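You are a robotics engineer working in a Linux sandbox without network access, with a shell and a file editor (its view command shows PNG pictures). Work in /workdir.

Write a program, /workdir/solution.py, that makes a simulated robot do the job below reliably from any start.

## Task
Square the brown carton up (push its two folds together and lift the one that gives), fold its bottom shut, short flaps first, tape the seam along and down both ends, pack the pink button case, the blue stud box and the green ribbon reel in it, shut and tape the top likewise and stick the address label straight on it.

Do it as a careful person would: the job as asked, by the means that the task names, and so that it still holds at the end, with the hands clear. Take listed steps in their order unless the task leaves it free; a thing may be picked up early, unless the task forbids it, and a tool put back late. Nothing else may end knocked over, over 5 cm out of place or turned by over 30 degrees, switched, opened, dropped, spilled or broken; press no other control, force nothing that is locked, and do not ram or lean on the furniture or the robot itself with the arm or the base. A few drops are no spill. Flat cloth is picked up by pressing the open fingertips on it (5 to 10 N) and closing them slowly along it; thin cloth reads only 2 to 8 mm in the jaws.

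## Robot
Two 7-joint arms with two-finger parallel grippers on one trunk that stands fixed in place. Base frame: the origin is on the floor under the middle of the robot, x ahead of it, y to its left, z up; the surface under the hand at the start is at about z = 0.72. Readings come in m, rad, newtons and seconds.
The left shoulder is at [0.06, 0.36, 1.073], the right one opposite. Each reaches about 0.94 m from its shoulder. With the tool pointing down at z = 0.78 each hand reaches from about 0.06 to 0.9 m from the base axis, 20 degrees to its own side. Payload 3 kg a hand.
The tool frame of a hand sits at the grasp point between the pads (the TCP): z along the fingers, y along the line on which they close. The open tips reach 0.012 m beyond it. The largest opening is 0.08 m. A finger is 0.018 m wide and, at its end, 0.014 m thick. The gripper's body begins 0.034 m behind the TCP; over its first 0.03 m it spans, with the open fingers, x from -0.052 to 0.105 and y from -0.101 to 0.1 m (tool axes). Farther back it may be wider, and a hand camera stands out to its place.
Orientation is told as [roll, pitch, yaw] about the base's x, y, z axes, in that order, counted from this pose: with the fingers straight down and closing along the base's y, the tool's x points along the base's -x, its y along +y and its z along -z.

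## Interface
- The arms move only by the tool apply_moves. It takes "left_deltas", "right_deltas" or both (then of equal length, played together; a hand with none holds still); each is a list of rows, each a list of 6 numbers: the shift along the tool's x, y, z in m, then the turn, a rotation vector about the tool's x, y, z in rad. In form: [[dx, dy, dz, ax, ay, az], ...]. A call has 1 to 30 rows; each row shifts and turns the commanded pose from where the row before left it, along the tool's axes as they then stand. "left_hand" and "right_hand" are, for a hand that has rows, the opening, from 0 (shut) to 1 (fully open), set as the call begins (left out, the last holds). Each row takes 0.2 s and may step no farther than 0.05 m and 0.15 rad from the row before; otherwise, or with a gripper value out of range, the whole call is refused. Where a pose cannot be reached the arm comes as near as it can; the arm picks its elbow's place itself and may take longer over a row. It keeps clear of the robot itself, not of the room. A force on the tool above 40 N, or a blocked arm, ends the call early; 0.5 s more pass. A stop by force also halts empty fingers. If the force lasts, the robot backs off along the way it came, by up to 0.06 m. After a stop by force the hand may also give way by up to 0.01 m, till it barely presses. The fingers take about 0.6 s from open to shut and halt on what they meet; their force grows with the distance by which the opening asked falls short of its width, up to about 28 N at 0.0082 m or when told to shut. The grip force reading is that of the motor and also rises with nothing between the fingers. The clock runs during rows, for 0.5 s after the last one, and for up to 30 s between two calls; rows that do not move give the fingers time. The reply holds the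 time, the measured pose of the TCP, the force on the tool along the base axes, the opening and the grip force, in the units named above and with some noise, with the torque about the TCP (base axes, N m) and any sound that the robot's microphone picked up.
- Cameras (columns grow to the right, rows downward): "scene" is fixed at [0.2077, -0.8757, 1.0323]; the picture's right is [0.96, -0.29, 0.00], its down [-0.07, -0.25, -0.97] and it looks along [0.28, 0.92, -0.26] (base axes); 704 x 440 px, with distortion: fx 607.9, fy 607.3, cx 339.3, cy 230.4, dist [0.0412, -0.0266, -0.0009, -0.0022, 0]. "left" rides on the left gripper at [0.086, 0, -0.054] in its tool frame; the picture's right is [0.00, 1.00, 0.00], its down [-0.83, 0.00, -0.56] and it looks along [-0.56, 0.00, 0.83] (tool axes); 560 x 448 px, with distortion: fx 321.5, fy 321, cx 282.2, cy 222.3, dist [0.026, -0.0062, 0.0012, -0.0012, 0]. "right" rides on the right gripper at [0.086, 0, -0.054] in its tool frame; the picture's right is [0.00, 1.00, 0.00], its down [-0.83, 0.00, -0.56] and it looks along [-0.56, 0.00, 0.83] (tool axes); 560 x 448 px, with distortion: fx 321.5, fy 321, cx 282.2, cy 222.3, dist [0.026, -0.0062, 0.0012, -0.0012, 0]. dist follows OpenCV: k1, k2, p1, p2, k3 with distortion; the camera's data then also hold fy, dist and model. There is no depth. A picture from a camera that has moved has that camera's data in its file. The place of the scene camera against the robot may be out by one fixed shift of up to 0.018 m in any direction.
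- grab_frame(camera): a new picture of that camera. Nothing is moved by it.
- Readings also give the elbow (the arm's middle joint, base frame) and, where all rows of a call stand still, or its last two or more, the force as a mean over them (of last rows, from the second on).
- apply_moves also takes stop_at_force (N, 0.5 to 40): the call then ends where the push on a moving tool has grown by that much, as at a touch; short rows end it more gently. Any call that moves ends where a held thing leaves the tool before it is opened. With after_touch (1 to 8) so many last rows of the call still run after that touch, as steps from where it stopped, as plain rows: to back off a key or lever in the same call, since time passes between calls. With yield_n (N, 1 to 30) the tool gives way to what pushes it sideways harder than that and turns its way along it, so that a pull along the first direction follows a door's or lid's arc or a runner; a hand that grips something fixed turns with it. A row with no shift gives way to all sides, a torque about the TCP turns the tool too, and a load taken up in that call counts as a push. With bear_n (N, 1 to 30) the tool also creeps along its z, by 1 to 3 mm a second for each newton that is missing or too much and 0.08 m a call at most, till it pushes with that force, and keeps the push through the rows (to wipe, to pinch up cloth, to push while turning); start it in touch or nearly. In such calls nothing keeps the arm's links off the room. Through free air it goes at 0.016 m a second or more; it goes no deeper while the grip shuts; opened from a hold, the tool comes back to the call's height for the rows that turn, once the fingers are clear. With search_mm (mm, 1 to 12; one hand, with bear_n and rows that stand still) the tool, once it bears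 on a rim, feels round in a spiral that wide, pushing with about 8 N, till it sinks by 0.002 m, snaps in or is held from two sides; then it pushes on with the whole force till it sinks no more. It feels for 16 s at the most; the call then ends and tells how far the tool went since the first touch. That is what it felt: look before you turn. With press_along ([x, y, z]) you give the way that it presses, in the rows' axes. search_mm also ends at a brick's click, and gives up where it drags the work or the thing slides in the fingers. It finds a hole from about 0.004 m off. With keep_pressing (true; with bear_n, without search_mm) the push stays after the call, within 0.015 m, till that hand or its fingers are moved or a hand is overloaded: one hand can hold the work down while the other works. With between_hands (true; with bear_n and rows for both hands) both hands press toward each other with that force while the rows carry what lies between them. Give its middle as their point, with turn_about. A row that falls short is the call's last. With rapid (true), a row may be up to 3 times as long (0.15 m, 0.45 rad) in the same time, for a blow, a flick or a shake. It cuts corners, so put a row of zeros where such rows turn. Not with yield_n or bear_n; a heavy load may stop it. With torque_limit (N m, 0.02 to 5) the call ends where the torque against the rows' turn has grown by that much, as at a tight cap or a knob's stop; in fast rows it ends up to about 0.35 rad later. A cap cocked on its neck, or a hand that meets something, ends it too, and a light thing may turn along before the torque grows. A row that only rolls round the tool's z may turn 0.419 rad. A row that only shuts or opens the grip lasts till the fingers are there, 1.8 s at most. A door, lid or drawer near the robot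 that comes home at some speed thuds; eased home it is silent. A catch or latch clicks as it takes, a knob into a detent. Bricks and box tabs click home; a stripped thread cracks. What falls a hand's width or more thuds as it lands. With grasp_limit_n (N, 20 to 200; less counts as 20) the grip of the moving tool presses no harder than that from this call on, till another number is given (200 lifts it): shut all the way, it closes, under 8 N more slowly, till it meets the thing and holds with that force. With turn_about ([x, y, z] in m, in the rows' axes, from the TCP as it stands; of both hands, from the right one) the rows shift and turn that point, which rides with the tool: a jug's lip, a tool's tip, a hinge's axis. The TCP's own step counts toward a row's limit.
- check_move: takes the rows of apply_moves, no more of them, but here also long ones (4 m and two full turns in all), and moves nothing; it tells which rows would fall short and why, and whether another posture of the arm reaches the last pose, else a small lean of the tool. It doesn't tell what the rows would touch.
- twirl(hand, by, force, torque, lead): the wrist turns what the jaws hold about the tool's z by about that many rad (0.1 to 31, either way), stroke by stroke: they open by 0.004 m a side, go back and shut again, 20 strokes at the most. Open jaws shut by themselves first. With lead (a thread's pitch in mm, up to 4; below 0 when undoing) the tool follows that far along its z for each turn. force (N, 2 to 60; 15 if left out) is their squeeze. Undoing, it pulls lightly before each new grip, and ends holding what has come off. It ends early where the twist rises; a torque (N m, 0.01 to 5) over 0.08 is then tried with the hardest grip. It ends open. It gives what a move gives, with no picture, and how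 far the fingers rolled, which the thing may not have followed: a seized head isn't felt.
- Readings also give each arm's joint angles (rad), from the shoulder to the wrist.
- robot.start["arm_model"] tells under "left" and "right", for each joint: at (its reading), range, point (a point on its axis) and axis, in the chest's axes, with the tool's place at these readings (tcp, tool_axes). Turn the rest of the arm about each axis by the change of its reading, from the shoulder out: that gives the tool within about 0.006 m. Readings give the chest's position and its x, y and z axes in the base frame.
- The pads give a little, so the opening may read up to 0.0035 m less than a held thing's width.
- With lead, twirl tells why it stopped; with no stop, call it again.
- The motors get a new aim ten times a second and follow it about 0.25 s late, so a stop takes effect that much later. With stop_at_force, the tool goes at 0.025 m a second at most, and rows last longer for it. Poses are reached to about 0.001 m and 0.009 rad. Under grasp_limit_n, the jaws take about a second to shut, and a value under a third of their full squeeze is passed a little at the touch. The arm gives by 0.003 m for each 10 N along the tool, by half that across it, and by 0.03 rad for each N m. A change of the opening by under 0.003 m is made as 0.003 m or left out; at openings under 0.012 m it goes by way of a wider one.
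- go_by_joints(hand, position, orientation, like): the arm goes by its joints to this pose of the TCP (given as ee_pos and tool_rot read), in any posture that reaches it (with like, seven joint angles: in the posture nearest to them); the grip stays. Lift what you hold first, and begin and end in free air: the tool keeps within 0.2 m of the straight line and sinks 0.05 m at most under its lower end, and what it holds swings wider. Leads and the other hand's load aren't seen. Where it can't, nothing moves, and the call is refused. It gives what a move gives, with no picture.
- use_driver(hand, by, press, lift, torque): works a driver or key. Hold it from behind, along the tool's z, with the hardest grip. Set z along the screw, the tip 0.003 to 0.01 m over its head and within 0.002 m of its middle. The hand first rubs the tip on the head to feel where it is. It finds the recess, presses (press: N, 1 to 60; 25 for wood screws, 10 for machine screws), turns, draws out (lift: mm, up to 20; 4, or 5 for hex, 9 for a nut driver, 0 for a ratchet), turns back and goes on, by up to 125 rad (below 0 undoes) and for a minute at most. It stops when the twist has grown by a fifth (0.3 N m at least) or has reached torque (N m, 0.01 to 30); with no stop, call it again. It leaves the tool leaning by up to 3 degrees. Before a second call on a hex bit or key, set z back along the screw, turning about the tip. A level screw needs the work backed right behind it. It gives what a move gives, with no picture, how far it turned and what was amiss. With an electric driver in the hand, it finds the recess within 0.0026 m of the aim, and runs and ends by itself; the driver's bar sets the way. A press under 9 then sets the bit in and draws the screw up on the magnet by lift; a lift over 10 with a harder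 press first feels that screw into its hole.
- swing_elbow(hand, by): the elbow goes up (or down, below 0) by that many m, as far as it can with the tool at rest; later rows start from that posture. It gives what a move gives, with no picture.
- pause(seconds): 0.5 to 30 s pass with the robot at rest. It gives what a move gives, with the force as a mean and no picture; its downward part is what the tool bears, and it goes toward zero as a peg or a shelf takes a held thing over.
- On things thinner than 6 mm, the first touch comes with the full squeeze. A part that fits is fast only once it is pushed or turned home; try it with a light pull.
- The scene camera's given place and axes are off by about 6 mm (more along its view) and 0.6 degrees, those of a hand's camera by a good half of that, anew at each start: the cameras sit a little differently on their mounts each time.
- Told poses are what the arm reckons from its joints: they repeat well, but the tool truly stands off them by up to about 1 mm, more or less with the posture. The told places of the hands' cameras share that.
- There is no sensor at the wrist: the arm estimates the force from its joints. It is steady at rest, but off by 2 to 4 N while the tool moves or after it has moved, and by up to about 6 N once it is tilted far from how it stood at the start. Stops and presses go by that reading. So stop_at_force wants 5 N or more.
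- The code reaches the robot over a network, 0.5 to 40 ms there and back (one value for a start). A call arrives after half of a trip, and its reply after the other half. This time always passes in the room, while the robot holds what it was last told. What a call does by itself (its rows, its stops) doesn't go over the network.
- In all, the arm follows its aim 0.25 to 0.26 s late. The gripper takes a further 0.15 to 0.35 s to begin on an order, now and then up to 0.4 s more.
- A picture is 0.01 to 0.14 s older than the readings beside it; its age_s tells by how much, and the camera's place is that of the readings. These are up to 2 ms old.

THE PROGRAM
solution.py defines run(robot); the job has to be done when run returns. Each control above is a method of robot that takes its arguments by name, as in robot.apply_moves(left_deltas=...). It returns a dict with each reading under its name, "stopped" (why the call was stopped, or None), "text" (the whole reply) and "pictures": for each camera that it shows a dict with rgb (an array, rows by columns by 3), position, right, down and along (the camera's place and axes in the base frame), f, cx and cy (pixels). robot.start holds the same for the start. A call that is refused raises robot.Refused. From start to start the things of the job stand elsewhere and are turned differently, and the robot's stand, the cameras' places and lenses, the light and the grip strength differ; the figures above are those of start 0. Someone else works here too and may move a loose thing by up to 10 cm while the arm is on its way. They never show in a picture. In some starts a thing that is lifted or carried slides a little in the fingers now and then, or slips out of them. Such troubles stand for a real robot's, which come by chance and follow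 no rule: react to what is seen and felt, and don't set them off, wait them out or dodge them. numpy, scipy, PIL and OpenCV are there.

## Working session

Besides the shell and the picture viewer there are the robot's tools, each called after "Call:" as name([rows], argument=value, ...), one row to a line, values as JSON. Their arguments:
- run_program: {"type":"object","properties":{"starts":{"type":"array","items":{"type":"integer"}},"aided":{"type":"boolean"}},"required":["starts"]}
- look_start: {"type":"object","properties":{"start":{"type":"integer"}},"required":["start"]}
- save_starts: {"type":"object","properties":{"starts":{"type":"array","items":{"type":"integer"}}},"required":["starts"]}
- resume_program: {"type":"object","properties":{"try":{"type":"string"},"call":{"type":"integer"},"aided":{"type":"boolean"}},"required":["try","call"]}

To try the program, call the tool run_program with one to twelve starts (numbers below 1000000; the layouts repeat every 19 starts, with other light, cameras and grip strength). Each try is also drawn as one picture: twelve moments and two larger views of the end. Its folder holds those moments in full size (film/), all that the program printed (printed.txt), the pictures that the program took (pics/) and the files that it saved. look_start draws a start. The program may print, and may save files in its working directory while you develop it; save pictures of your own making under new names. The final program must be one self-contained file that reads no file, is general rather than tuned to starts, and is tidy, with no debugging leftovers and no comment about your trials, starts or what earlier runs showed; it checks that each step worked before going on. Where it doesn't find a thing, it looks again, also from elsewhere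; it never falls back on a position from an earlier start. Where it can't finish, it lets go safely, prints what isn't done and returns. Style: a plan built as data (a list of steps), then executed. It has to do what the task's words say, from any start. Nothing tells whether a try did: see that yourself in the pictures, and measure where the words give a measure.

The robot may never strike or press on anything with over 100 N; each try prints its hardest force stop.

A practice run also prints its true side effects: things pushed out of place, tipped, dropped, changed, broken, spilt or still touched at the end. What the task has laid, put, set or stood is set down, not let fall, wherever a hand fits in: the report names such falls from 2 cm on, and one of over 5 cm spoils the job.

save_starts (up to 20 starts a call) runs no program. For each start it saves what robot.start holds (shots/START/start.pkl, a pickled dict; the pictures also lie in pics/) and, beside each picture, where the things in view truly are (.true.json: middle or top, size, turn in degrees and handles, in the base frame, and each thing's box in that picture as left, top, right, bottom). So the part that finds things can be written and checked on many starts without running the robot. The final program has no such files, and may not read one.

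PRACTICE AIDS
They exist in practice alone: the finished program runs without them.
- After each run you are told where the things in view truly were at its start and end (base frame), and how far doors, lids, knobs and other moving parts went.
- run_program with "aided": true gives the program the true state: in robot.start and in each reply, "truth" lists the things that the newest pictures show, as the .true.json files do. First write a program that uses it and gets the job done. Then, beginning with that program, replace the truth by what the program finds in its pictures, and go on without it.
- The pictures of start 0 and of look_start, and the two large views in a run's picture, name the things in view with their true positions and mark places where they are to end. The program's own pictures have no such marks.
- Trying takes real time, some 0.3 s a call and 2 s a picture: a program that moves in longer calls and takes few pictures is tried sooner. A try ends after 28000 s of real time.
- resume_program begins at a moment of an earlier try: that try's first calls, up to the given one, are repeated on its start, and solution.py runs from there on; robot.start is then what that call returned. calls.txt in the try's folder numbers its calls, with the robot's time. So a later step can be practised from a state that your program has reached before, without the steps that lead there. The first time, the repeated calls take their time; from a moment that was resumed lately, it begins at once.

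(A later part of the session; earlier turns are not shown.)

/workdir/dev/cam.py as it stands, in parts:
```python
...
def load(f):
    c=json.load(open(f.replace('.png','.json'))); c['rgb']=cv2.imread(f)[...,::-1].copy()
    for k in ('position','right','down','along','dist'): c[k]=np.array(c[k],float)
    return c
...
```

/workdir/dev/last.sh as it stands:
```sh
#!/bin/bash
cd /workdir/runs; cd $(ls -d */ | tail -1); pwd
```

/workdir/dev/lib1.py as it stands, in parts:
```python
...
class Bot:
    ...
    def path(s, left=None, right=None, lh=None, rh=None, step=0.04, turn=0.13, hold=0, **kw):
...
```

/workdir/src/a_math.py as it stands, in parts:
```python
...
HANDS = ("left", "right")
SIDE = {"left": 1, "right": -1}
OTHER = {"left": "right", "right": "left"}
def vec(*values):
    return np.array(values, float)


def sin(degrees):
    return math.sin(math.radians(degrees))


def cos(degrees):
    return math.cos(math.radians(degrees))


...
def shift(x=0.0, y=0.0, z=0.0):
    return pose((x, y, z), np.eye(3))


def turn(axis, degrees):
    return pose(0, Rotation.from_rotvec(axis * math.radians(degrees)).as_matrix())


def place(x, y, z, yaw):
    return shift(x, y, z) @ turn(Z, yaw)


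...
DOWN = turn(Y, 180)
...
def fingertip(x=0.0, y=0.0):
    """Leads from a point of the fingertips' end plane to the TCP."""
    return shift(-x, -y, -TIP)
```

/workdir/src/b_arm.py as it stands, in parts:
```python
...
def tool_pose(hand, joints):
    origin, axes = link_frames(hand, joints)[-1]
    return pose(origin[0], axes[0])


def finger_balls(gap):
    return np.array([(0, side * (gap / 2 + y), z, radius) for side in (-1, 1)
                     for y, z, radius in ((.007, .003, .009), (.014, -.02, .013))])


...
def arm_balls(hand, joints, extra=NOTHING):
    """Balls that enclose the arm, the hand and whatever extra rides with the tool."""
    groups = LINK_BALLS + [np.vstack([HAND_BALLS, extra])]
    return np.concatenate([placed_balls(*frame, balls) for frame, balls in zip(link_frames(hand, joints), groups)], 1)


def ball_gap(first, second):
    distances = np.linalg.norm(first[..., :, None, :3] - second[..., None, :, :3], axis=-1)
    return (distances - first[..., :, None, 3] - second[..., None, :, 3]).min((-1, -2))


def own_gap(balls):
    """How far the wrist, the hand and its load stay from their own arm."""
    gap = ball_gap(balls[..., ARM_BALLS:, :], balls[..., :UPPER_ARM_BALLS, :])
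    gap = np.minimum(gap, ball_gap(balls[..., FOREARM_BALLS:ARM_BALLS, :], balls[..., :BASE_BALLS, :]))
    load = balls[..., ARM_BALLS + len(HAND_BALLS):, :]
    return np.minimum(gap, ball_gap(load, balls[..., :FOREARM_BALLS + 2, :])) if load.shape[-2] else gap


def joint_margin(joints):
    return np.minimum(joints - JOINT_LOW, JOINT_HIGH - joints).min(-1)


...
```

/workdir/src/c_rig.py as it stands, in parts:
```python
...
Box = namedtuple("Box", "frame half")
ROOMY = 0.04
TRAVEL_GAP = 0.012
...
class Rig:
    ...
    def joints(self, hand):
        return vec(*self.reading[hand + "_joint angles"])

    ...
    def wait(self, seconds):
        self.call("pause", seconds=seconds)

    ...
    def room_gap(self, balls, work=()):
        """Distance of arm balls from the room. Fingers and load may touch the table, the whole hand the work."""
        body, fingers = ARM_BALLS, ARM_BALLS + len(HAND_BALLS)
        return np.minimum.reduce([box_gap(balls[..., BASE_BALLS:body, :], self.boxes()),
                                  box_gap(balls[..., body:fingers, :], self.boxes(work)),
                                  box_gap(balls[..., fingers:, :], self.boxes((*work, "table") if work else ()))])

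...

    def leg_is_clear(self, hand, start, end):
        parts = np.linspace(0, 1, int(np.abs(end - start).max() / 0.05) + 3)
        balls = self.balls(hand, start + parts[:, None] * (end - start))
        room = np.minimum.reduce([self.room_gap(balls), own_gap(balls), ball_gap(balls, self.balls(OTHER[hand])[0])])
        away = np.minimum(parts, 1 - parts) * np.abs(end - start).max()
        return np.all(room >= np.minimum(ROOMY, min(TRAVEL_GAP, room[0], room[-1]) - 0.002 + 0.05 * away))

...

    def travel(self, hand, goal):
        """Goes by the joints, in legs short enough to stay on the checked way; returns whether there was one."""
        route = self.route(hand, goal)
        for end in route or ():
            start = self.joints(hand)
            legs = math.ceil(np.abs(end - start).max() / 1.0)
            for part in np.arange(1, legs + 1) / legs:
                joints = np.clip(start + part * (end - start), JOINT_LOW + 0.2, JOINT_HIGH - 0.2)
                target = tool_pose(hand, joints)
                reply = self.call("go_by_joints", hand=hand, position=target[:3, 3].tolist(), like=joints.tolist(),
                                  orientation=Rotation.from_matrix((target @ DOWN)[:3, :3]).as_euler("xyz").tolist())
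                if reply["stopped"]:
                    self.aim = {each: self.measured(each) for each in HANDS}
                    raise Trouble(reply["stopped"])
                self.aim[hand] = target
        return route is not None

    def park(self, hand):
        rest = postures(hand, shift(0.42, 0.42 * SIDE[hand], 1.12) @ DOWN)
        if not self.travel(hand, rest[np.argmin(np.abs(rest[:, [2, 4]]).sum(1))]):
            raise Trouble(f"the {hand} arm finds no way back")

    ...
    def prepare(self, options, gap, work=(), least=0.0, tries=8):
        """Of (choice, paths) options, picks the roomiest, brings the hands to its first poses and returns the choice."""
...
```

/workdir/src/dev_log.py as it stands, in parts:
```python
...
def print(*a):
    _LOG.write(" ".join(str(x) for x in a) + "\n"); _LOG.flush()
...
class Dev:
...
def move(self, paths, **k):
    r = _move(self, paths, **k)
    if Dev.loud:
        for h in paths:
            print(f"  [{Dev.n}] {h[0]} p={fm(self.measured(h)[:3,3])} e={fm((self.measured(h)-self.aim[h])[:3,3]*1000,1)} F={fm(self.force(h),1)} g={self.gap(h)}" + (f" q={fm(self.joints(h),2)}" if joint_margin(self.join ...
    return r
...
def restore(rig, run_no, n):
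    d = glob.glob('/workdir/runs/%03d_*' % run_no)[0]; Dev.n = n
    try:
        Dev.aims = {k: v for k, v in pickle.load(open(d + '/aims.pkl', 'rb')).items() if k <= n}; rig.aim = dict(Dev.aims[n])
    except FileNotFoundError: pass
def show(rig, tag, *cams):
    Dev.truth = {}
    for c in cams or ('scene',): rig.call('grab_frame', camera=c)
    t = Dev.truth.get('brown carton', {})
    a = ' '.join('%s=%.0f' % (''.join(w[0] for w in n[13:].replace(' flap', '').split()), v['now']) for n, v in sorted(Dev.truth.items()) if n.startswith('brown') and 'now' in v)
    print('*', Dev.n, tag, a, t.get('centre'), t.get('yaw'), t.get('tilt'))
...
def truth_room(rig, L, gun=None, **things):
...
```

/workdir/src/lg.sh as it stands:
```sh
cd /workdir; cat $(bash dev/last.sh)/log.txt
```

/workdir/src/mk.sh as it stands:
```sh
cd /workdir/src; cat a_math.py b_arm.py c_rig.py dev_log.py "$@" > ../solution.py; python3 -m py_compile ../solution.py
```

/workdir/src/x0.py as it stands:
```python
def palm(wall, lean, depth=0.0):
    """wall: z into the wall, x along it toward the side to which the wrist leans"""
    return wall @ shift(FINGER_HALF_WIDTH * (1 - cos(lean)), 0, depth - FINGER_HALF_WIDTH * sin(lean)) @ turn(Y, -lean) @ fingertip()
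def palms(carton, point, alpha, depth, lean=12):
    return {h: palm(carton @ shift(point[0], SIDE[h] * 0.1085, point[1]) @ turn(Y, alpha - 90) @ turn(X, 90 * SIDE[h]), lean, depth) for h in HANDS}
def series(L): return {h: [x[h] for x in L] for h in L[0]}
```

```bash
cd /workdir/dev; for f in e11 e12 e14 e15 e19; do echo "#### $f"; cat $f.py; done; cat cam.py; cat mont.py
```

```text
#### e11
def square(b, c, Rc):
    W = lambda a, u, z: c + Rc @ V(a, u, z)
    def L(u, z, tilt): return tip(W(0, u, z), Rc @ rot(X, -tilt) @ rpy(0, 0, -90), -0.009)
    def Rr(u, z, tilt): return tip(W(0, u, z), Rc @ rot(X, tilt) @ rpy(0, 0, -90), 0.009)
    def arc(a, r, off=0.0, tilt=20):
        t = math.radians(a); return Rr(-0.105 - r * math.cos(t) - off * math.sin(t), 0.0035 + r * math.sin(t) - off * math.cos(t), tilt)
    b.path(left=[L(0.115, 0.15, 8), L(0.115, 0.02, 8)], right=[Rr(-0.256, 0.15, 20), Rr(-0.256, 0.02, 20)], lh=0.6, rh=0.6)
    b.path(left=[L(0.115, 0.004, 8)], right=[Rr(-0.256, 0.0084, 20)], step=0.005, hold=1)
    b.path(left=[L(0.100, 0.002, 8)], right=[Rr(-0.240, 0.008, 20)], step=0.004, hold=1); print(b.force('left'), b.force('right'))
    b.path(left=[L(0.100, 0.003, 8), L(0.101, 0.003, 8), L(0.103, 0.004, 8), L(0.105, 0.004, 8)], right=[arc(5, 0.135), arc(10, 0.136), arc(20, 0.139), arc(30, 0.140)], step=0.004, hold=1); b.show(30, 'right')
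    b.path(left=[L(0.104, 0.009, 22)], right=[arc(40, 0.140)], step=0.004, hold=1); b.show(40, 'right')
    b.path(left=[L(0.108, 0.009, 22)], right=[arc(a, 0.14) for a in (50, 60, 70, 80, 90)], step=0.006, hold=1); b.show(90, 'right', 'scene')
    b.path(left=[L(0.112, 0.02, 22), L(0.16, 0.25, 0)], hold=1)
    b.path(right=[arc(a, 0.138, 0, 20 - (a - 90) / 3) for a in (100, 110, 120, 130, 134)], step=0.006, hold=1); b.show(135, 'right', 'scene')
    b.path(right=[arc(a, 0.16, 0, 5) for a in (125, 105, 90)] + [arc(90, 0.25, 0, 5)], step=0.01, hold=3); b.show('back', 'right', 'scene')
def run(robot):
    b = Bot(robot); b.quiet = True
    b.show('start', 'left', 'right', 'scene'); t = b.truth['brown carton']
    square(b, V(*t['centre'][:2], 0.72), rot(Z, t['yaw'] + 90))
    t = b.truth['brown carton']; R0c = rot(Z, t['yaw'] + 90); c0 = V(*t['centre'][:2], 0.72 + 0.105) - Y * 0.005
    def both(c, ph, off):
        R = R0c @ rot(Y, ph); e = R @ rot(Y, -45) @ Z
        return [palm(c + R @ V(0, sg * 0.1085, 0), -sg * R[:, 1], e, 20, 1, off) for sg in (1, -1)]
    def seq(L): return dict(left=[x[0] for x in L], right=[x[1] for x in L])
    up = lambda d: V(0, 0, d)
    b.go('right', c0 + V(0.05, -0.2, 0.2), rpy(0, 0, -60)); b.go('left', c0 + V(0.05, 0.2, 0.2))
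    P = both(c0 + up(0.12) + X * 0.05, 45, 0.05)
    b.joints('right', *P[1], like=[-0.38, 0.08, 0.54, 2.6, 1.67, 0.72, -0.01]); b.path(left=[P[0]])
    b.path(**seq([both(c0 + up(0.03), 0, 0.03), both(c0, 0, 0.015)]), lh=0.6, rh=0.6)
    def st(tag):
        print(tag, b.last['t'], b.force('left'), b.force('right')); return b.force('left')[1] - b.force('right')[1] > 16
    def mv(c, ph, **kw):
        q = globals()['print']; globals()['print'] = lambda *a: None
        b.path(**seq([both(c, ph, -0.006)]), **kw); globals()['print'] = q
    mv(c0, 0, step=0.003, hold=1); st('squeeze')
    mv(c0 + up(0.065), 0, step=0.01, hold=1); st('up')
    for ph in (10, 20, 30, 45, 60, 75, 90):
        mv(c0 + up(0.065) + X * ph / 3000, ph, turn=0.07, hold=1)
        if not st(('ph', ph)): break
    b.show(ph, 'left', 'right', 'scene'); box_pose(b)
#### e12
def square(b, c, Rc):
    W = lambda a, u, z: c + Rc @ V(a, u, z)
    def L(u, z, tilt): return tip(W(0, u, z), Rc @ rot(X, -tilt) @ rpy(0, 0, -90), -0.009)
    def Rr(u, z, tilt): return tip(W(0, u, z), Rc @ rot(X, tilt) @ rpy(0, 0, -90), 0.009)
    def arc(a, r, off=0.0, tilt=20):
        t = math.radians(a); return Rr(-0.105 - r * math.cos(t) - off * math.sin(t), 0.0035 + r * math.sin(t) - off * math.cos(t), tilt)
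    b.path(left=[L(0.115, 0.15, 8), L(0.115, 0.02, 8)], right=[Rr(-0.256, 0.15, 20), Rr(-0.256, 0.02, 20)], lh=0.6, rh=0.6)
    b.path(left=[L(0.115, 0.004, 8)], right=[Rr(-0.256, 0.0084, 20)], step=0.005, hold=1)
    b.path(left=[L(0.100, 0.002, 8)], right=[Rr(-0.240, 0.008, 20)], step=0.004, hold=1); print(b.force('left'), b.force('right'))
    b.path(left=[L(0.100, 0.003, 8), L(0.101, 0.003, 8), L(0.103, 0.004, 8), L(0.105, 0.004, 8)], right=[arc(5, 0.135), arc(10, 0.136), arc(20, 0.139), arc(30, 0.140)], step=0.004, hold=1); b.show(30, 'right')
    b.path(left=[L(0.104, 0.009, 22)], right=[arc(40, 0.140)], step=0.004, hold=1); b.show(40, 'right')
    b.path(left=[L(0.108, 0.009, 22)], right=[arc(a, 0.14) for a in (50, 60, 70, 80, 90)], step=0.006, hold=1); b.show(90, 'right', 'scene')
    b.path(left=[L(0.112, 0.02, 22), L(0.16, 0.25, 0)], hold=1)
    b.path(right=[arc(a, 0.138, 0, 20 - (a - 90) / 3) for a in (100, 110, 120, 130, 134)], step=0.006, hold=1); b.show(135, 'right', 'scene')
    b.path(right=[arc(a, 0.16, 0, 5) for a in (125, 105, 90)] + [arc(90, 0.25, 0, 5)], step=0.01, hold=3); b.show('back', 'right', 'scene')
def run(robot):
    b = Bot(robot); b.quiet = True
    b.show('start', 'left', 'right', 'scene'); t = b.truth['brown carton']
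    c = V(*t['centre'][:2], 0.72); Rc = rot(Z, t['yaw'] + 90); g = V(*b.truth['red tape gun']['centre'][:2], 0.72)
    c2 = V(0.37, g[1] + 0.345, 0.72)
    def hands(c, Rc, z): return dict(left=[tip(c + Rc @ V(0, 0.05, z - 0.003), Rc @ rpy(0, 0, -90))], right=[tip(c + Rc @ V(0, -0.2, z), Rc @ rpy(0, 0, -90))])
    b.path(**hands(c, Rc, 0.15), lh=0.6, rh=0.6); b.path(**hands(c, Rc, 0.03)); b.path(**hands(c, Rc, 0.009), step=0.005)
    b.path(**hands(c2, np.eye(3), 0.009), step=0.01, turn=0.04); b.path(**hands(c2, np.eye(3), 0.12)); b.show('dragged', 'left', 'right'); print(c2); t = b.truth['brown carton']
    square(b, V(*t['centre'][:2], 0.72), rot(Z, t['yaw'] + 90))
    t = b.truth['brown carton']; R0c = rot(Z, t['yaw'] + 90); c0 = V(*t['centre'][:2], 0.72 + 0.105) - Y * 0.005
    def both(c, ph, off):
        R = R0c @ rot(Y, ph); e = R @ rot(Y, -45) @ Z
        return [palm(c + R @ V(0, sg * 0.1085, 0), -sg * R[:, 1], e, 20, 1, off) for sg in (1, -1)]
    def seq(L): return dict(left=[x[0] for x in L], right=[x[1] for x in L])
    up = lambda d: V(0, 0, d)
    b.go('right', c0 + V(0.05, -0.2, 0.2), rpy(0, 0, -60)); b.go('left', c0 + V(0.05, 0.2, 0.2))
    P = both(c0 + up(0.12) + X * 0.05, 45, 0.05)
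    b.joints('right', *P[1], like=[-0.38, 0.08, 0.54, 2.6, 1.67, 0.72, -0.01]); b.path(left=[P[0]])
    b.path(**seq([both(c0 + up(0.03), 0, 0.03), both(c0, 0, 0.015)]), lh=0.6, rh=0.6)
    def st(tag):
        print(tag, b.last['t'], b.force('left'), b.force('right')); return b.force('left')[1] - b.force('right')[1] > 16
    def mv(c, ph, **kw):
        q = globals()['print']; globals()['print'] = lambda *a: None
        b.path(**seq([both(c, ph, -0.006)]), **kw); globals()['print'] = q
    mv(c0, 0, step=0.003, hold=1); st('squeeze')
    mv(c0 + up(0.065), 0, step=0.01, hold=1); st('up')
    for ph in (10, 20, 30, 45, 60, 75, 90):
        mv(c0 + up(0.065) + X * ph / 3000, ph, turn=0.07, hold=1)
        if not st(('ph', ph)): break
    b.show(ph, 'left', 'right', 'scene'); box_pose(b)
#### e14
def run(robot):
    b = Bot(robot, (42, 147)); b.quiet = False
    c = V(0.435, -0.1025, 0.883); Rc = rot(Z, 2.2)
    def S(sg, u, w): return tip(c + Rc @ V(0, sg * (0.105 - u), w), Rc @ rpy(0, 0, 0), 0, -sg * 0.055)
    def go(L, tag=None, **kw):
        b.path(left=[S(1, *x) for x in L], right=[S(-1, *x) for x in L], **kw)
        if tag: b.show((tag, b.last['t']), 'left')
    for u, w in ((0.028, -0.03), (0.024, -0.033), (0.021, -0.033)):
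        go([(0.035, 0.0), (0.032, -0.025), (u, w)], 'deep', step=0.006)
        b.note(robot.pause(seconds=8))
        go([(0.035, -0.02), (0.04, 0.0), (0.04, 0.035)], 'rel', step=0.012, hold=1)
#### e15
def run(robot):
    b = Bot(robot, (43, 157)); b.quiet = False
    c = V(0.433, -0.1005, 0.887); Rc = rot(Z, 3.5)
    def L(sg, ph, r, off, t):
        # sg -1 near, +1 far
        a = math.radians(ph); n = V(sg * math.cos(a), 0, math.sin(a)); d = V(-sg * math.sin(a), 0, math.cos(a))
        R = rot(Y, sg * t) @ R0
        p = V(sg * 0.072, 0, 0) + r * d + (0.00175 + off) * n
        return tip(c + Rc @ p, Rc @ R, -0.009 * np.clip(n @ R[:, 0] * 8, -1, 1))
    def go(Ls, tag=None, **kw):
        b.path(left=[L(-1, *x, 35) for x in Ls], right=[L(1, *x, 45) for x in Ls], **kw)
        if tag: b.show((tag, b.last['t']), 'left', 'right')
    b.path(left=[(c + V(0, 0.13, 0.13), R0), (c + V(-0.1, 0.13, 0.13), rot(Y, -35) @ R0)], right=[(c + V(0, -0.13, 0.13), R0), (c + V(0.1, -0.13, 0.13), rot(Y, 45) @ R0)], lh=0.6, rh=0.6)
    go([(0, 0.12, 0.03), (0, 0.05, 0.015)], 'beside')
    go([(0, 0.05, 0.0)] + [(p, 0.05, 0) for p in (10, 20, 30)], '30', step=0.008)
    go([(p, 0.048, 0) for p in (40, 50, 60)], '60', step=0.008)
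    go([(p, 0.045, 0) for p in (70, 80, 90)] + [(90, 0.045, -0.003)], '90', step=0.008, hold=1)
    b.note(robot.pause(seconds=9))
    go([(p, 0.045, 0) for p in (70, 50, 30)] + [(20, 0.08, 0.01)], 'rel', step=0.015, hold=1)
#### e19
def run(robot):
    b = Bot(robot, (45, 179)); b.quiet = False
    c = V(0.429, -0.1005, 0.8888); Rc = rot(Z, 3.5); gp = V(-0.182, 0.033, 0)
    Rh = Rc @ rot(X, -35) @ rpy(0, 0, -90)
    H = lambda z: tip(c + Rc @ V(0, 0.085, z), Rh, 0.009)
    b.path(left=[(c + V(-0.03, 0.05, 0.16), rpy(0, 0, -90)), H(0.08), H(0.04)])
    b.path(left=[H(-0.005)], step=0.006, hold=2); b.show('held', 'left', 'scene')
    c[0] = b.truth['brown carton']['centre'][0] + 0.072
    def G(s, z, be):
        Rg = Rc @ rot(Z, 90) @ rot(Y, be) @ rot(X, 90); return c + Rc @ V(0, s, z) + Rg @ gp, Rg @ R0
    def rep(tag):
        print('   ', b.force('left'), b.last['right_wrist_torque'], [l for l in b.last['text'].split('\n') if 'sound' in l or 'hear' in l]); b.show(tag, 'left')
    p, R = G(0.02, 0.04, 45)
    b.path(right=[(V(0.5, -0.4, 1.05), rot(Y, 45) @ R0), (V(0.48, -0.35, 1.1), R), (p, R)], hold=1); rep('over')
    b.path(right=[G(0.02, 0.009, 45)], step=0.004, hold=2); rep('press')
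    b.path(right=[G(-0.03, 0.009, 45)], step=0.004); rep('drag')
    b.path(right=[G(-0.1085, 0.009, 35)], step=0.004); rep('end')
    b.path(right=[G(-0.1085 - 0.009 * math.sin(a), 0.009 * math.cos(a), 35) for a in (0.5, 1.0, 1.57)] + [G(-0.1175, -0.05, 35)], step=0.004); rep('down')
    for be in (45, 55, 65):
        b.path(right=[G(-0.1175, -0.05, be)], turn=0.04, hold=1); rep(be)
import json, cv2, numpy as np
def load(f):
    c=json.load(open(f.replace('.png','.json'))); c['rgb']=cv2.imread(f)[...,::-1].copy()
    for k in ('position','right','down','along','dist'): c[k]=np.array(c[k],float)
    return c
def project(c,P):
    d=np.asarray(P,float)-c['position']
    z=d@c['along']; x=d@c['right']/z; y=d@c['down']/z
    k1,k2,p1,p2,k3=c['dist']; r2=x*x+y*y; s=1+r2*(k1+r2*(k2+r2*k3))
    return np.stack([c['f']*(x*s+2*p1*x*y+p2*(r2+2*x*x))+c['cx'],c['fy']*(y*s+p1*(r2+2*y*y)+2*p2*x*y)+c['cy']],-1)
def ray(c,uv):
    K=np.array([[c['f'],0,c['cx']],[0,c['fy'],c['cy']],[0,0,1]])
    q=cv2.undistortPoints(np.asarray(uv,float).reshape(-1,1,2),K,c['dist']).reshape(-1,2)
    return q[:,:1]*c['right']+q[:,1:]*c['down']+c['along']
def onz(c,uv,z):
    r=ray(c,uv); return c['position']+r*((z-c['position'][2])/r[:,2:])
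def tri(cs,uvs):
    A=np.zeros((3,3));b=np.zeros(3)
    for c,uv in zip(cs,uvs):
        r=ray(c,uv)[0]; r/=np.linalg.norm(r); M=np.eye(3)-np.outer(r,r); A+=M; b+=M@c['position']
    return np.linalg.solve(A,b)
def rect(c,o,u,v,w,h,res,grid=0.01):
    U,W=np.meshgrid(np.arange(int(w/res))*res,np.arange(int(h/res))*res)
    P=np.array(o)+U[...,None]*np.array(u)+W[...,None]*np.array(v)
    m=project(c,P).astype(np.float32)
    im=cv2.remap(c['rgb'][...,::-1].copy(),m[...,0],m[...,1],cv2.INTER_CUBIC)
    if grid:
        g=int(round(grid/res)); im[::g,::3]=(0,255,255); im[::3,::g]=(0,255,255)
    return im
import sys,cv2,numpy as np
# mont.py out cols scale files...
out,cols,sc=sys.argv[1],int(sys.argv[2]),float(sys.argv[3])
ims=[]
for f in sys.argv[4:]:
    im=cv2.imread(f); im=cv2.resize(im,None,fx=sc,fy=sc,interpolation=cv2.INTER_CUBIC if sc>1 else cv2.INTER_AREA)
    cv2.putText(im,f.split('/')[-1],(4,14),0,0.5,(0,255,255),1); ims.append(im)
h=max(i.shape[0] for i in ims); w=max(i.shape[1] for i in ims)
n=-(-len(ims)//cols)
M=np.zeros((n*h,cols*w,3),np.uint8)
for k,i in enumerate(ims): M[k//cols*h:k//cols*h+i.shape[0],k%cols*w:k%cols*w+i.shape[1]]=i
cv2.imwrite(out,M)
```

View /workdir/runs/054_start8/film.png

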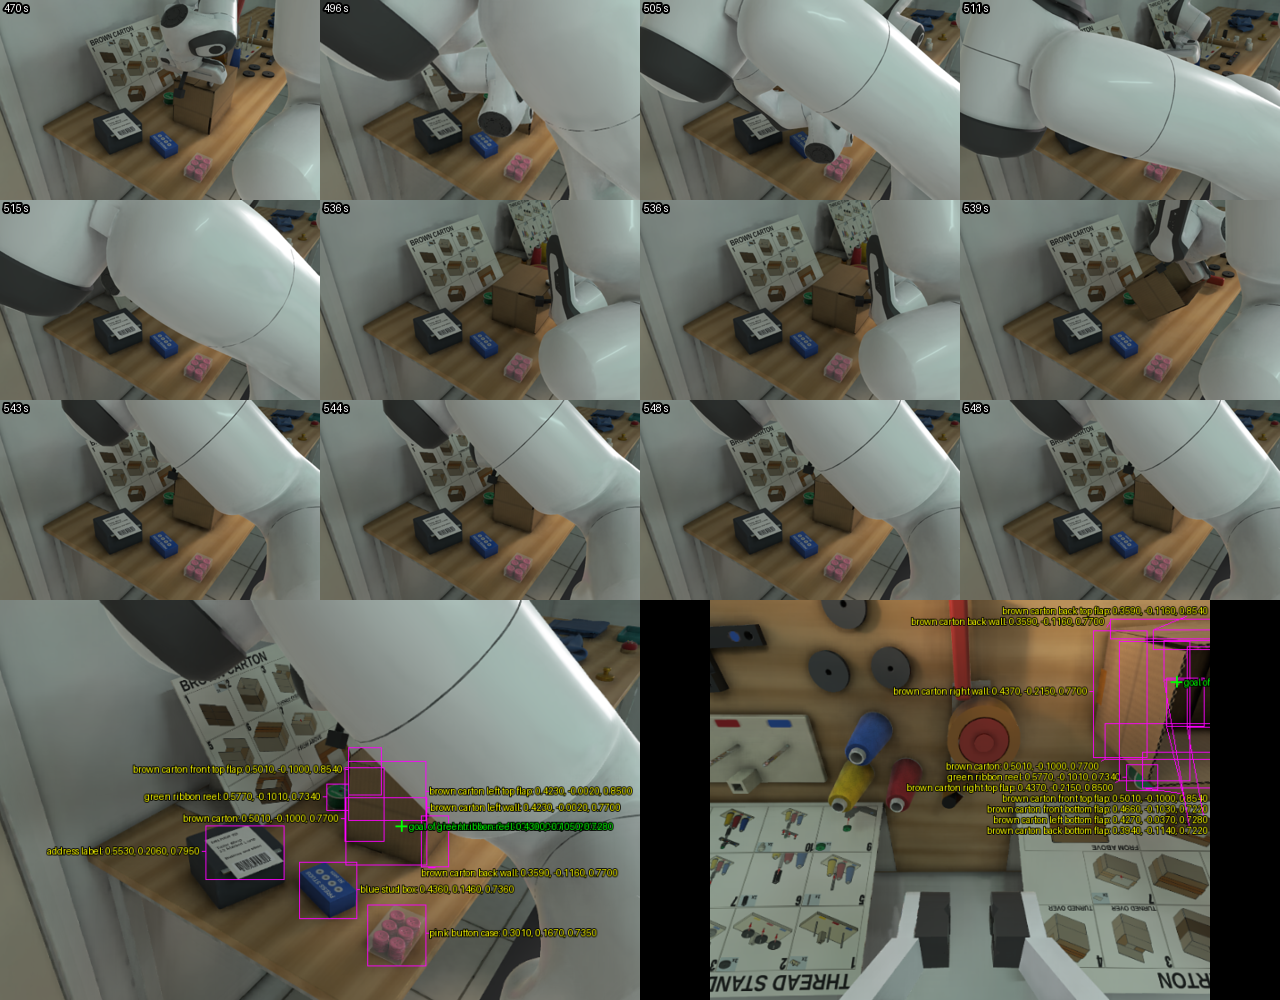

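```bash
cd /workdir; ls; ls *.png /tmp/*.png 2>/dev/null | head -50; ls runs | tail -5; cat runs/054_start8/printed.txt | tail -30; cat shots/8/pics/000_left.true.json | head -60
```

```text
__pycache__
dev
pics
runs
shots
solution.py
src
start0
/tmp/a.png
/tmp/b.png
/tmp/m.png
/tmp/o.png
/tmp/sc0.png
/tmp/sc1.png
/tmp/sc2.png
050_start8
051_start8
052_start8
053_start8
054_start8
{"time_s": 0.0, "things": [{"name": "brown carton", "centre": [0.363, -0.041, 0.722], "size": [0.21, 0.096, 0.004], "yaw": -88.0, "tilt": 0, "foot_top_z": [0.72, 0.723]}, {"name": "pink button case", "centre": [0.306, 0.15, 0.735], "size": [0.08, 0.052, 0.03], "yaw": 86.0, "tilt": 0, "foot_top_z": [0.72, 0.75]}, {"name": "brown carton inside", "top": [0.321, -0.042, 0.793], "size": [0.198, 0.128], "yaw": -88.0}, {"name": "blue stud box", "centre": [0.434, 0.137, 0.736], "size": [0.085, 0.05, 0.032], "yaw": -11.0, "tilt": 0, "foot_top_z": [0.72, 0.752]}, {"name": "green ribbon reel", "centre": [0.577, -0.101, 0.734], "size": [0.056, 0.056, 0.028], "yaw": -7.0, "tilt": 0, "foot_top_z": [0.72, 0.748]}, {"name": "address label", "centre": [0.553, 0.198, 0.795], "size": [0.076, 0.114, 0.0], "yaw": -106.0, "tilt": 0, "foot_top_z": [0.794, 0.796], "box": [25, -7, 153, 129]}, {"name": "label feeder", "centre": [0.578, 0.191, 0.757], "size": [0.12, 0.118, 0.075], "yaw": -106.0, "tilt": 0, "foot_top_z": [0.72, 0.795], "box": [-8, -7, 207, 164]}, {"name": "brown carton back top flap", "centre": [0.452, -0.177, 0.731], "handles": [[0.479, -0.176, 0.731]], "moves": "turns", "axis": [-0.04, 1.0, 0.0], "pivot": [0.416, -0.179, 0.731], "now": 0.0, "shut_open": [90.0, 0.0]}, {"name": "leaflet", "centre": [0.743, -0.11, 0.853], "size": [0.42, 0.193, 0.265], "yaw": -90.0, "tilt": 0, "foot_top_z": [0.72, 0.985],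 "box": [-7, 133, 116, 311]}, {"name": "brown carton back wall", "centre": [0.368, -0.181, 0.731], "moves": "turns", "axis": [-1.0, -0.04, 0.0], "pivot": [0.372, -0.286, 0.729], "now": 178.0, "shut_open": [90.0, 0.0]}, {"name": "brown carton front top flap", "centre": [0.447, -0.038, 0.722], "handles": [[0.474, -0.037, 0.722]], "moves": "turns", "axis": [0.04, -1.0, 0.0], "pivot": [0.411, -0.039, 0.722], "now": 0.0, "shut_open": [90.0, 0.0]}, {"name": "brown carton left top flap", "centre": [0.441, -0.003, 0.728], "handles": [[0.469, -0.002, 0.728]], "moves": "turns", "axis": [-0.04, 1.0, -0.03], "pivot": [0.406, -0.004, 0.728], "now": 0.0, "shut_open": [90.0, 0.0]}, {"name": "red tape gun", "centre": [0.467, -0.401, 0.749], "size": [0.307, 0.125, 0.058], "yaw": 3.0, "tilt": 0, "foot_top_z": [0.72, 0.778], "handles": [[0.375, -0.423, 0.749]]}, {"name": "brown carton left wall", "centre": [0.362, -0.006, 0.728], "moves": "turns", "axis": [-1.0, -0.04, 0.0], "pivot": [0.364, -0.076, 0.729], "now": 2.0, "shut_open": [90.0, 0.0]}, {"name": "brown carton back bottom flap", "centre": [0.285, -0.184, 0.731], "handles": [[0.259, -0.219, 0.731]], "moves": "turns", "axis": [0.04, -1.0, 0.0], "pivot": [0.32, -0.182, 0.731], "now": 0.0, "shut_open": [90.0, 0.0]}, {"name": "brown carton front bottom flap", "centre": [0.279, -0.044, 0.722], "handles": [[0.251, -0.011, 0.722]], "moves": "turns", "axis": [-0.04, 1.0, 0.0], "pivot": [0.315, -0.043, 0.722], "now": 0.0, "shut_open": [90.0, 0.0]}]}
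```

```bash
cd /workdir; ls pics runs/054_start8 runs/054_start8/pics runs/054_start8/film; ls runs | head -60 | tr '\n' ' '; cat dev/e16.py; cat dev/lay.py | head -30
```

```text
pics:

runs/054_start8:
aims.pkl
calls.txt
film
film.png
log.txt
pics
printed.txt
reps.pkl
solution.py

runs/054_start8/film:
00_470s.png
01_496s.png
02_505s.png
03_511s.png
04_515s.png
05_536s.png
06_536s.png
07_539s.png
08_543s.png
09_544s.png
10_548s.png
11_548s.png

runs/054_start8/pics:
272_left.json
272_left.png
273_scene.json
273_scene.png
275_left.json
275_left.png
276_scene.json
276_scene.png
279_left.json
279_left.png
280_right.json
280_right.png
281_scene.json
281_scene.png
291_left.json
291_left.png
294_left.json
294_left.png
295_scene.json
295_scene.png
297_left.json
297_left.png
298_scene.json
298_scene.png
300_left.json
300_left.png
301_scene.json
301_scene.png
303_left.json
303_left.png
304_scene.json
304_scene.png
307_left.json
307_left.png
308_scene.json
308_scene.png
002_start6 003_start6 004_start8 005_start8 006_start8 007_start8 008_start8 009_start8 010_start8 011_start8 012_start8 013_start8 014_start8 015_start8 016_start8 017_start8 018_start8 019_start8 020_start8 021_start8 022_start8 023_start8 024_start8 025_start8 026_start8 027_start8 028_start27 029_start27 030_start14 031_start6 032_start8 033_start14 033_start16 033_start3 034_start8 035_start8 036_start8 037_start8 038_start8 039_start8 040_start8 041_start8 042_start8 043_start8 044_start8 045_start8 046_start8 047_start8 048_start8 049_start8 050_start8 051_start8 052_start8 053_start8 054_start8 def run(robot):
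    b = Bot(robot, (44, 174)); b.quiet = False
    c = V(0.429, -0.1005, 0.8888); Rc = rot(Z, 3.5)
    Rg = rot(Z, 3); o = V(0.467, -0.401, 0.749) - Rg @ V(-0.1415, 0.0505, 0); gp = V(-0.182, 0.033, 0)
    b.path(left=[(c + V(-0.08, 0.0, 0.16), rpy(0, 0, -20)), (c + V(-0.03, 0.1, 0.16), rpy(0, 0, -90))], right=[(c + V(0.08, -0.05, 0.14), R0), (c + V(0.03, -0.25, 0.12), R0)], lh=1.0, rh=0.7)
    b.path(right=[(o + Rg @ gp + Z * 0.15, Rg @ R0), (o + Rg @ gp + Z * 0.03, Rg @ R0)])
    b.go('right', o + Rg @ gp, step=0.01, hold=1); b.grip('right', 0.0, 6)
    b.go('right', o + Rg @ gp + Z * 0.25, step=0.02)
    Rh = Rc @ rot(Z, 45) @ rot(Y, -45) @ rpy(0, 0, -180)
    H = lambda z: tip(c + Rc @ V(0, -0.045, z), Rh, -0.009)
    b.path(left=[(c + V(-0.03, 0.05, 0.16), rpy(0, 0, -135)), H(0.08), H(0.04)]); b.show('over', 'left', 'scene')
    b.path(left=[H(-0.004)], step=0.006, hold=2); b.show('held', 'left', 'scene')
import json, glob, numpy as np
def layout(k):
    T = {}
    for f in sorted(glob.glob('/workdir/shots/%d/pics/*.true.json' % k)):
        t = json.load(open(f))
        for x in (t if isinstance(t, list) else t.get('things', t)): T[x['name']] = x
    return T
if __name__ == '__main__':
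  for k in range(19):
    T = layout(k); L = np.array(T['leaflet']['centre'][:2]) if 'leaflet' in T else None
    s = '%2d L=%s' % (k, L)
    for n, a in (('brown carton', 'cart'), ('red tape gun', 'gun'), ('green ribbon reel', 'reel'), ('pink button case', 'pink'), ('blue stud box', 'blue'), ('label feeder', 'feed')):
        if n in T and L is not None: d = np.array(T[n]['centre'][:2]) - L; s += ' %s %4.0f %4.0f %4.0f°' % (a, d[0] * 1000, d[1] * 1000, T[n]['yaw'])
        else: s += ' %s       ?        ' % a
    print(s)
```

```bash
cd /workdir/src; cat > x3.py <<'EOF'
def wall_frame(C, side, height):
    long = side in (0, 180)
    return C @ turn(Z, side) @ shift(0.072 if long else 0.105, 0, height - (0 if long else 0.004))
def on_flap(angle, r, off):
    return shift(-r * sin(angle) + off * cos(angle), 0, r * cos(angle) + off * sin(angle))
@guarded
def run(rig):
    restore(rig, 54, 253); Dev.loud = True
    G = truth_room(rig, (0.743, -0.11), (0.467, -0.401, 3), pink=(0.301, 0.167, 93), blue=(0.436, 0.146, -21), reel=(0.577, -0.101, 0), feeder=(0.578, 0.195, -110))
    C = place(0.430, -0.108, 0.72, 3.8); rig.obstacles['carton'] = [Box(C @ shift(z=0.085), vec(0.075, 0.11, 0.085))]
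    def short(h, a, r, off, roll=0):
        W = wall_frame(C, 90 * SIDE[h], 0.099)
        return W @ on_flap(a, r, off) @ turn(Y, roll) @ turn(Z, -90 * SIDE[h]) @ DOWN @ fingertip(0, -0.04 * SIDE[h])
    P = [(0, 0.13, -0.015), (0, 0.05, -0.015)] + [(a, 0.05, -0.002) for a in range(0, -106, -15)]
    B = [(-90, 0.055, -0.002), (-60, 0.06, -0.005), (-30, 0.09, -0.01), (-20, 0.14, -0.01)]
    paths = {h: [short(h, *p) for p in P + B] for h in HANDS}
    rig.prepare([(0, paths)], 0.08, ('carton',))
    rig.move({h: paths[h][:2] for h in HANDS}, gap=0.08, step=0.02); show(rig, 'in', 'left', 'scene')
    rig.move({h: paths[h][2:len(P)] for h in HANDS}, step=0.01); rig.wait(5); show(rig, 'out', 'left', 'right', 'scene')
    rig.move({h: paths[h][len(P):] for h in HANDS}, step=0.015); rig.wait(2); show(rig, 'free', 'left', 'right', 'scene')
    def long(h, a, r, off):
        side, lean = (180, 35) if h == 'left' else (0, 45)
        return wall_frame(C, side, 0.099) @ on_flap(a, r, off) @ turn(Y, lean) @ turn(Z, side) @ DOWN @ fingertip(0.009 if h == 'left' else -0.009)
    P = [(0, 0.14, -0.005), (0, 0.055, -0.025)] + [(a, 0.052, -0.002) for a in range(0, -106, -15)]
    paths = {h: [long(h, *p) for p in P + B] for h in HANDS}
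    rig.obstacles['carton'] = [Box(C @ shift(z=0.085), vec(0.075, 0.11, 0.085)), Box(C @ shift(z=0.12), vec(0.07, 0.17, 0.03))]
    rig.prepare([(0, paths)], 0.048, ('carton',))
    rig.move({h: paths[h][:2] for h in HANDS}, gap=0.048, step=0.02); show(rig, 'in', 'left', 'scene')
    rig.move({h: paths[h][2:len(P)] for h in HANDS}, step=0.01); rig.wait(5); show(rig, 'out', 'left', 'right', 'scene')
    rig.move({h: paths[h][len(P):] for h in HANDS}, step=0.015); rig.wait(2); show(rig, 'free', 'left', 'right', 'scene')
    rig.park('right'); rig.park('left'); show(rig, 'parked', 'scene')
EOF
bash mk.sh x0.py x3.py
```

```text
(no output)
```

Call:
resume_program(try="054_start8", call=253, aided=true)

```text
start 8: the program ran to its end; ended at 576 s after 20 calls; force stops 0; side effects: none; picture: runs/055_start8/film.png
truly, at the start (base frame, m): brown carton middle [0.363, -0.041, 0.722], turned -88.0 degrees; pink button case middle [0.306, 0.15, 0.735], turned 86.0 degrees; brown carton inside top [0.321, -0.042, 0.793], turned -88.0 degrees; blue stud box middle [0.434, 0.137, 0.736], turned -11.0 degrees; green ribbon reel middle [0.577, -0.101, 0.734], turned -7.0 degrees; address label middle [0.553, 0.198, 0.795], turned -106.0 degrees; label feeder middle [0.578, 0.191, 0.757], turned -106.0 degrees; brown carton back top flap middle [0.452, -0.177, 0.731], turned to 0.0 degrees (shut 90.0, open 0.0); leaflet middle [0.743, -0.11, 0.853], turned -90.0 degrees; brown carton back wall middle [0.368, -0.181, 0.731], turned to 178.0 degrees (shut 90.0, open 0.0); brown carton front top flap middle [0.447, -0.038, 0.722], turned to 0.0 degrees (shut 90.0, open 0.0); brown carton left top flap middle [0.441, -0.003, 0.728], turned to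 0.0 degrees (shut 90.0, open 0.0); red tape gun middle [0.467, -0.401, 0.749], turned 3.0 degrees; brown carton left wall middle [0.362, -0.006, 0.728], turned to 2.0 degrees (shut 90.0, open 0.0); brown carton back bottom flap middle [0.285, -0.184, 0.731], turned to 0.0 degrees (shut 90.0, open 0.0); brown carton front bottom flap middle [0.279, -0.044, 0.722], turned to 0.0 degrees (shut 90.0, open 0.0)
truly, at the end (base frame, m): brown carton middle [0.501, -0.101, 0.77], turned -87.0 degrees; pink button case middle [0.301, 0.167, 0.735], turned 93.0 degrees; brown carton inside top [0.43, -0.104, 0.728], turned -87.0 degrees; blue stud box middle [0.436, 0.146, 0.736], turned -21.0 degrees; green ribbon reel middle [0.577, -0.101, 0.734], turned -7.0 degrees; address label middle [0.553, 0.206, 0.795], turned -110.0 degrees; brown carton right top flap middle [0.439, -0.246, 0.831], turned to -61.7 degrees (shut 90.0, open 0.0); brown carton right wall middle [0.436, -0.214, 0.77], turned to 87.2 degrees (shut 90.0, open 0.0); brown carton back top flap middle [0.359, -0.115, 0.854], turned to 0.9 degrees (shut 90.0, open 0.0); brown carton front top flap middle [0.501, -0.101, 0.854], turned to -0.1 degrees (shut 90.0, open 0.0); red tape gun middle [0.468, -0.401, 0.749], turned 3.0 degrees; label feeder middle [0.577, 0.197, 0.757], turned -110.0 degrees; brown carton right bottom flap middle [0.432, -0.179, 0.729], turned to 94.7 degrees (shut 90.0, open 0.0); brown carton back wall middle [0.358, -0.115, 0.77], turned to 92.8 degrees (shut 90.0, open 0.0); brown carton left top flap middle [0.421, 0.03, 0.831], turned to -62.0 degrees (shut 90.0, open 0.0); brown carton back bottom flap middle [0.394, -0.113, 0.722], turned to 90.3 degrees (shut 90.0,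 open 0.0)
truly, parts that move: brown carton back top flap turns from 90 (shut) to 0 (open) degrees: 0 at the start, 0 to 0.9 on the way, 0.9 at the end; brown carton back wall turns from 90 (shut) to 0 (open) degrees: 178 at the start, 92.7 to 178 on the way, 92.8 at the end; brown carton front top flap turns from 90 (shut) to 0 (open) degrees: 0 at the start, -1.4 to 1.5 on the way, -0.1 at the end; brown carton left top flap turns from 90 (shut) to 0 (open) degrees: 0 at the start, -107.1 to 0.3 on the way, -62 at the end; brown carton left wall turns from 90 (shut) to 0 (open) degrees: 2 at the start, 2 to 87.3 on the way, 87.2 at the end; brown carton back bottom flap turns from 90 (shut) to 0 (open) degrees: 0 at the start, 0 to 90.5 on the way, 90.3 at the end; brown carton front bottom flap turns from 90 (shut) to 0 (open) degrees: 0 at the start, 0 to 90.5 on the way, 90.2 at the end; brown carton left bottom flap turns from 90 (shut) to 0 (open) degrees: 95.9 at the start, 93.3 to 95.9 on the way, 93.3 at the end
```

```bash
bash /workdir/src/lg.sh
```

```text
  rate 0.031 {'l': '-0.78 0.58 1.57 2.34 -0.74 0.95 1.34', 'r': '-1.03 -1.06 1.32 2.60 1.09 1.26 -0.54'}
  travel 256 left True off 0.01 t=553
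  travel 258 right True off 0.04 t=556
  [259] l p=0.421 0.021 0.877 e=-0.3 -0.7 0.5 F=1.5 -1.2 -0.6 g=0.0796
  [259] r p=0.439 -0.238 0.877 e=-0.1 -0.5 -0.4 F=-0.3 -0.4 1.3 g=0.0796
* 261 in bb=90 bt=1 bw=93 fb=90 ft=-0 lb=93 lt=0 lw=87 rb=95 rt=-0 rw=87 [0.501, -0.1, 0.77] -86.0 90
  [262] l p=0.417 0.086 0.817 e=-0.1 0.2 1.4 F=1.3 -3.3 3.5 g=0.0796
  [262] r p=0.443 -0.302 0.818 e=0.3 -0.7 1.7 F=-0.9 -2.0 4.4 g=0.0796
* 266 out bt=1 bw=93 fb=90 lt=-107 lw=87 rb=95 rt=-107 rw=87 [0.501, -0.101, 0.77] -87.0 90
  [267] l p=0.418 0.075 0.962 e=0.2 -0.5 0.1 F=2.6 -3.2 -1.4 g=0.0796
  [267] r p=0.442 -0.291 0.962 e=-0.1 0.5 0.2 F=0.1 -1.4 1.0 g=0.0796
* 271 free bt=1 bw=93 ft=-0 lb=93 lt=-62 lw=87 rb=95 rt=-62 rw=87 [0.501, -0.101, 0.77] -87.0 90
  rate 0.044 {'l': '-0.72 -0.42 1.80 2.32 -0.32 0.51 1.47', 'r': '-0.28 0.62 0.85 1.71 -0.06 1.70 0.58'}
TROUBLE 272 the robot refused go_by_joints: it found no way there; nothing moved
```

```bash
cd /workdir; tail -5 runs/055_start8/calls.txt | cut -c1-400; cat > /tmp/t.py <<'EOF'
import pickle,sys
sys.path.insert(0,'/workdir')
exec(open('/workdir/src/a_math.py').read()+open('/workdir/src/b_arm.py').read())
np.set_printoptions(precision=3,suppress=True,linewidth=150)
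R=pickle.load(open('/workdir/runs/055_start8/reps.pkl','rb'))
for k in (271,272):
    print(k,R[k]['control'],R[k]['left_joint angles'],R[k]['right_joint angles'],R[k]['left_ee_pos'])
print(R[272].keys())
EOF
python3 /tmp/t.py
```

```text
268 573.5 s pause
269 573.5 s grab_frame
270 573.6 s grab_frame
271 573.6 s grab_frame
272 576.4 s go_by_joints
271 grab_frame [-1.058, 0.576, 1.744, 2.456, -0.728, 0.941, 1.265] [-1.134, -1.096, 1.292, 2.62, 1.093, 1.293, -0.677] [0.4178, 0.0746, 0.9619]
272 go_by_joints [-1.108, -0.335, 1.614, 2.473, -0.674, 1.077, 1.443] [-1.136, -1.096, 1.292, 2.62, 1.093, 1.293, -0.677] [0.4777, 0.2776, 0.9638]
dict_keys(['stopped', 't', 'left_ee_pos', 'left_tool_rot', 'left_wrist_force', 'left_wrist_torque', 'left_finger_gap', 'left_gripper_force', 'left_joint angles', 'left_elbow', 'right_ee_pos', 'right_tool_rot', 'right_wrist_force', 'right_wrist_torque', 'right_finger_gap', 'right_gripper_force', 'right_joint angles', 'right_elbow', 'chest position', 'chest axes', 'stops so far', 'taken', 'truth', "left joints allow a turn about the tool's z of", "right joints allow a turn about the tool's z of", 'left_mean force', 'right_mean force', 'control'])
```

```bash
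cd /workdir; cat >> /tmp/t.py <<'EOF'
a=np.array(R[272]['left_joint angles']); g=np.array([-0.72,-0.42,1.80,2.32,-0.32,0.51,1.47]); r=np.array(R[272]['right_joint angles'])
rb=arm_balls('right',r,finger_balls(.08))[0]
for s in np.linspace(0,1,6):
    q=a+s*(g-a); b=arm_balls('left',q,finger_balls(.08))
    print(s,tool_pose('left',q)[:3,3],ball_gap(b,rb),own_gap(b))
EOF
python3 /tmp/t.py | tail -6
```

```text
0.0 [0.478 0.277 0.964] [0.148] [0.131]
0.2 [0.48  0.197 0.958] [0.091] [0.131]
0.4 [0.469 0.116 0.957] [0.034] [0.131]
0.6000000000000001 [0.446 0.035 0.959] [-0.013] [0.131]
0.8 [ 0.409 -0.043  0.964] [-0.046] [0.131]
1.0 [ 0.359 -0.116  0.974] [-0.056] [0.131]
```

```bash
cd /workdir/src; python3 - <<'EOF'
s=open('c_rig.py').read()
old=s[s.index('    def leg_is_clear'):s.index('    def travel')]
new='''    def clearance(self, hand, joints):
        balls = self.balls(hand, joints)
        return np.minimum.reduce([self.room_gap(balls), own_gap(balls), ball_gap(balls, self.balls(OTHER[hand])[0])])

    def leg_is_clear(self, hand, start, end):
        parts = np.linspace(0, 1, int(np.abs(end - start).max() / 0.05) + 3)
        room = self.clearance(hand, start + parts[:, None] * (end - start))
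        away = np.minimum(parts, 1 - parts) * np.abs(end - start).max()
        return np.all(room >= np.minimum(ROOMY, min(TRAVEL_GAP, room[0], room[-1]) - 0.002 + 0.05 * away))

    def route(self, hand, goal):
        """Joint angles to pass on a clear way to the goal, or None."""
        start = self.joints(hand)
        if ball_gap(self.balls(hand, goal), self.balls(OTHER[hand])[0])[0] < 0.004:
            return None
        if self.leg_is_clear(hand, start, goal):
            return [goal]
        spread = np.linspace(0.15, 1.0, 240)[:, None] * self.random.normal(size=(240, 7))
        vias = start + self.random.uniform(size=(240, 1)) * (goal - start) + spread
        vias = vias[joint_margin(vias) > 0.2]
        reached, leading = [], []
        for via in vias[self.clearance(hand, vias) > ROOMY]:
            if self.leg_is_clear(hand, start, via):
                if self.leg_is_clear(hand, via, goal):
                    return [via, goal]
                reached.append(via)
            elif self.leg_is_clear(hand, via, goal):
                leading.append(via)
        return next(([a, b, goal] for a in reached[:12] for b in leading[:12] if self.leg_is_clear(hand, a, b)), None)

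'''
s=s.replace(old,new); open('c_rig.py','w').write(s)
s=open('x3.py').read()
a=s.index('    def short'); b=s.index('    def long')
s=s[:a]+"    B = [(-90, 0.055, -0.002), (-60, 0.06, -0.005), (-30, 0.09, -0.01), (-20, 0.14, -0.01)]\n"+s[b:]
s=s.replace('restore(rig, 54, 253)','restore(rig, 55, 271)')
open('x4.py','w').write(s)
EOF
bash mk.sh x0.py x4.py
```

```text
(no output)
```

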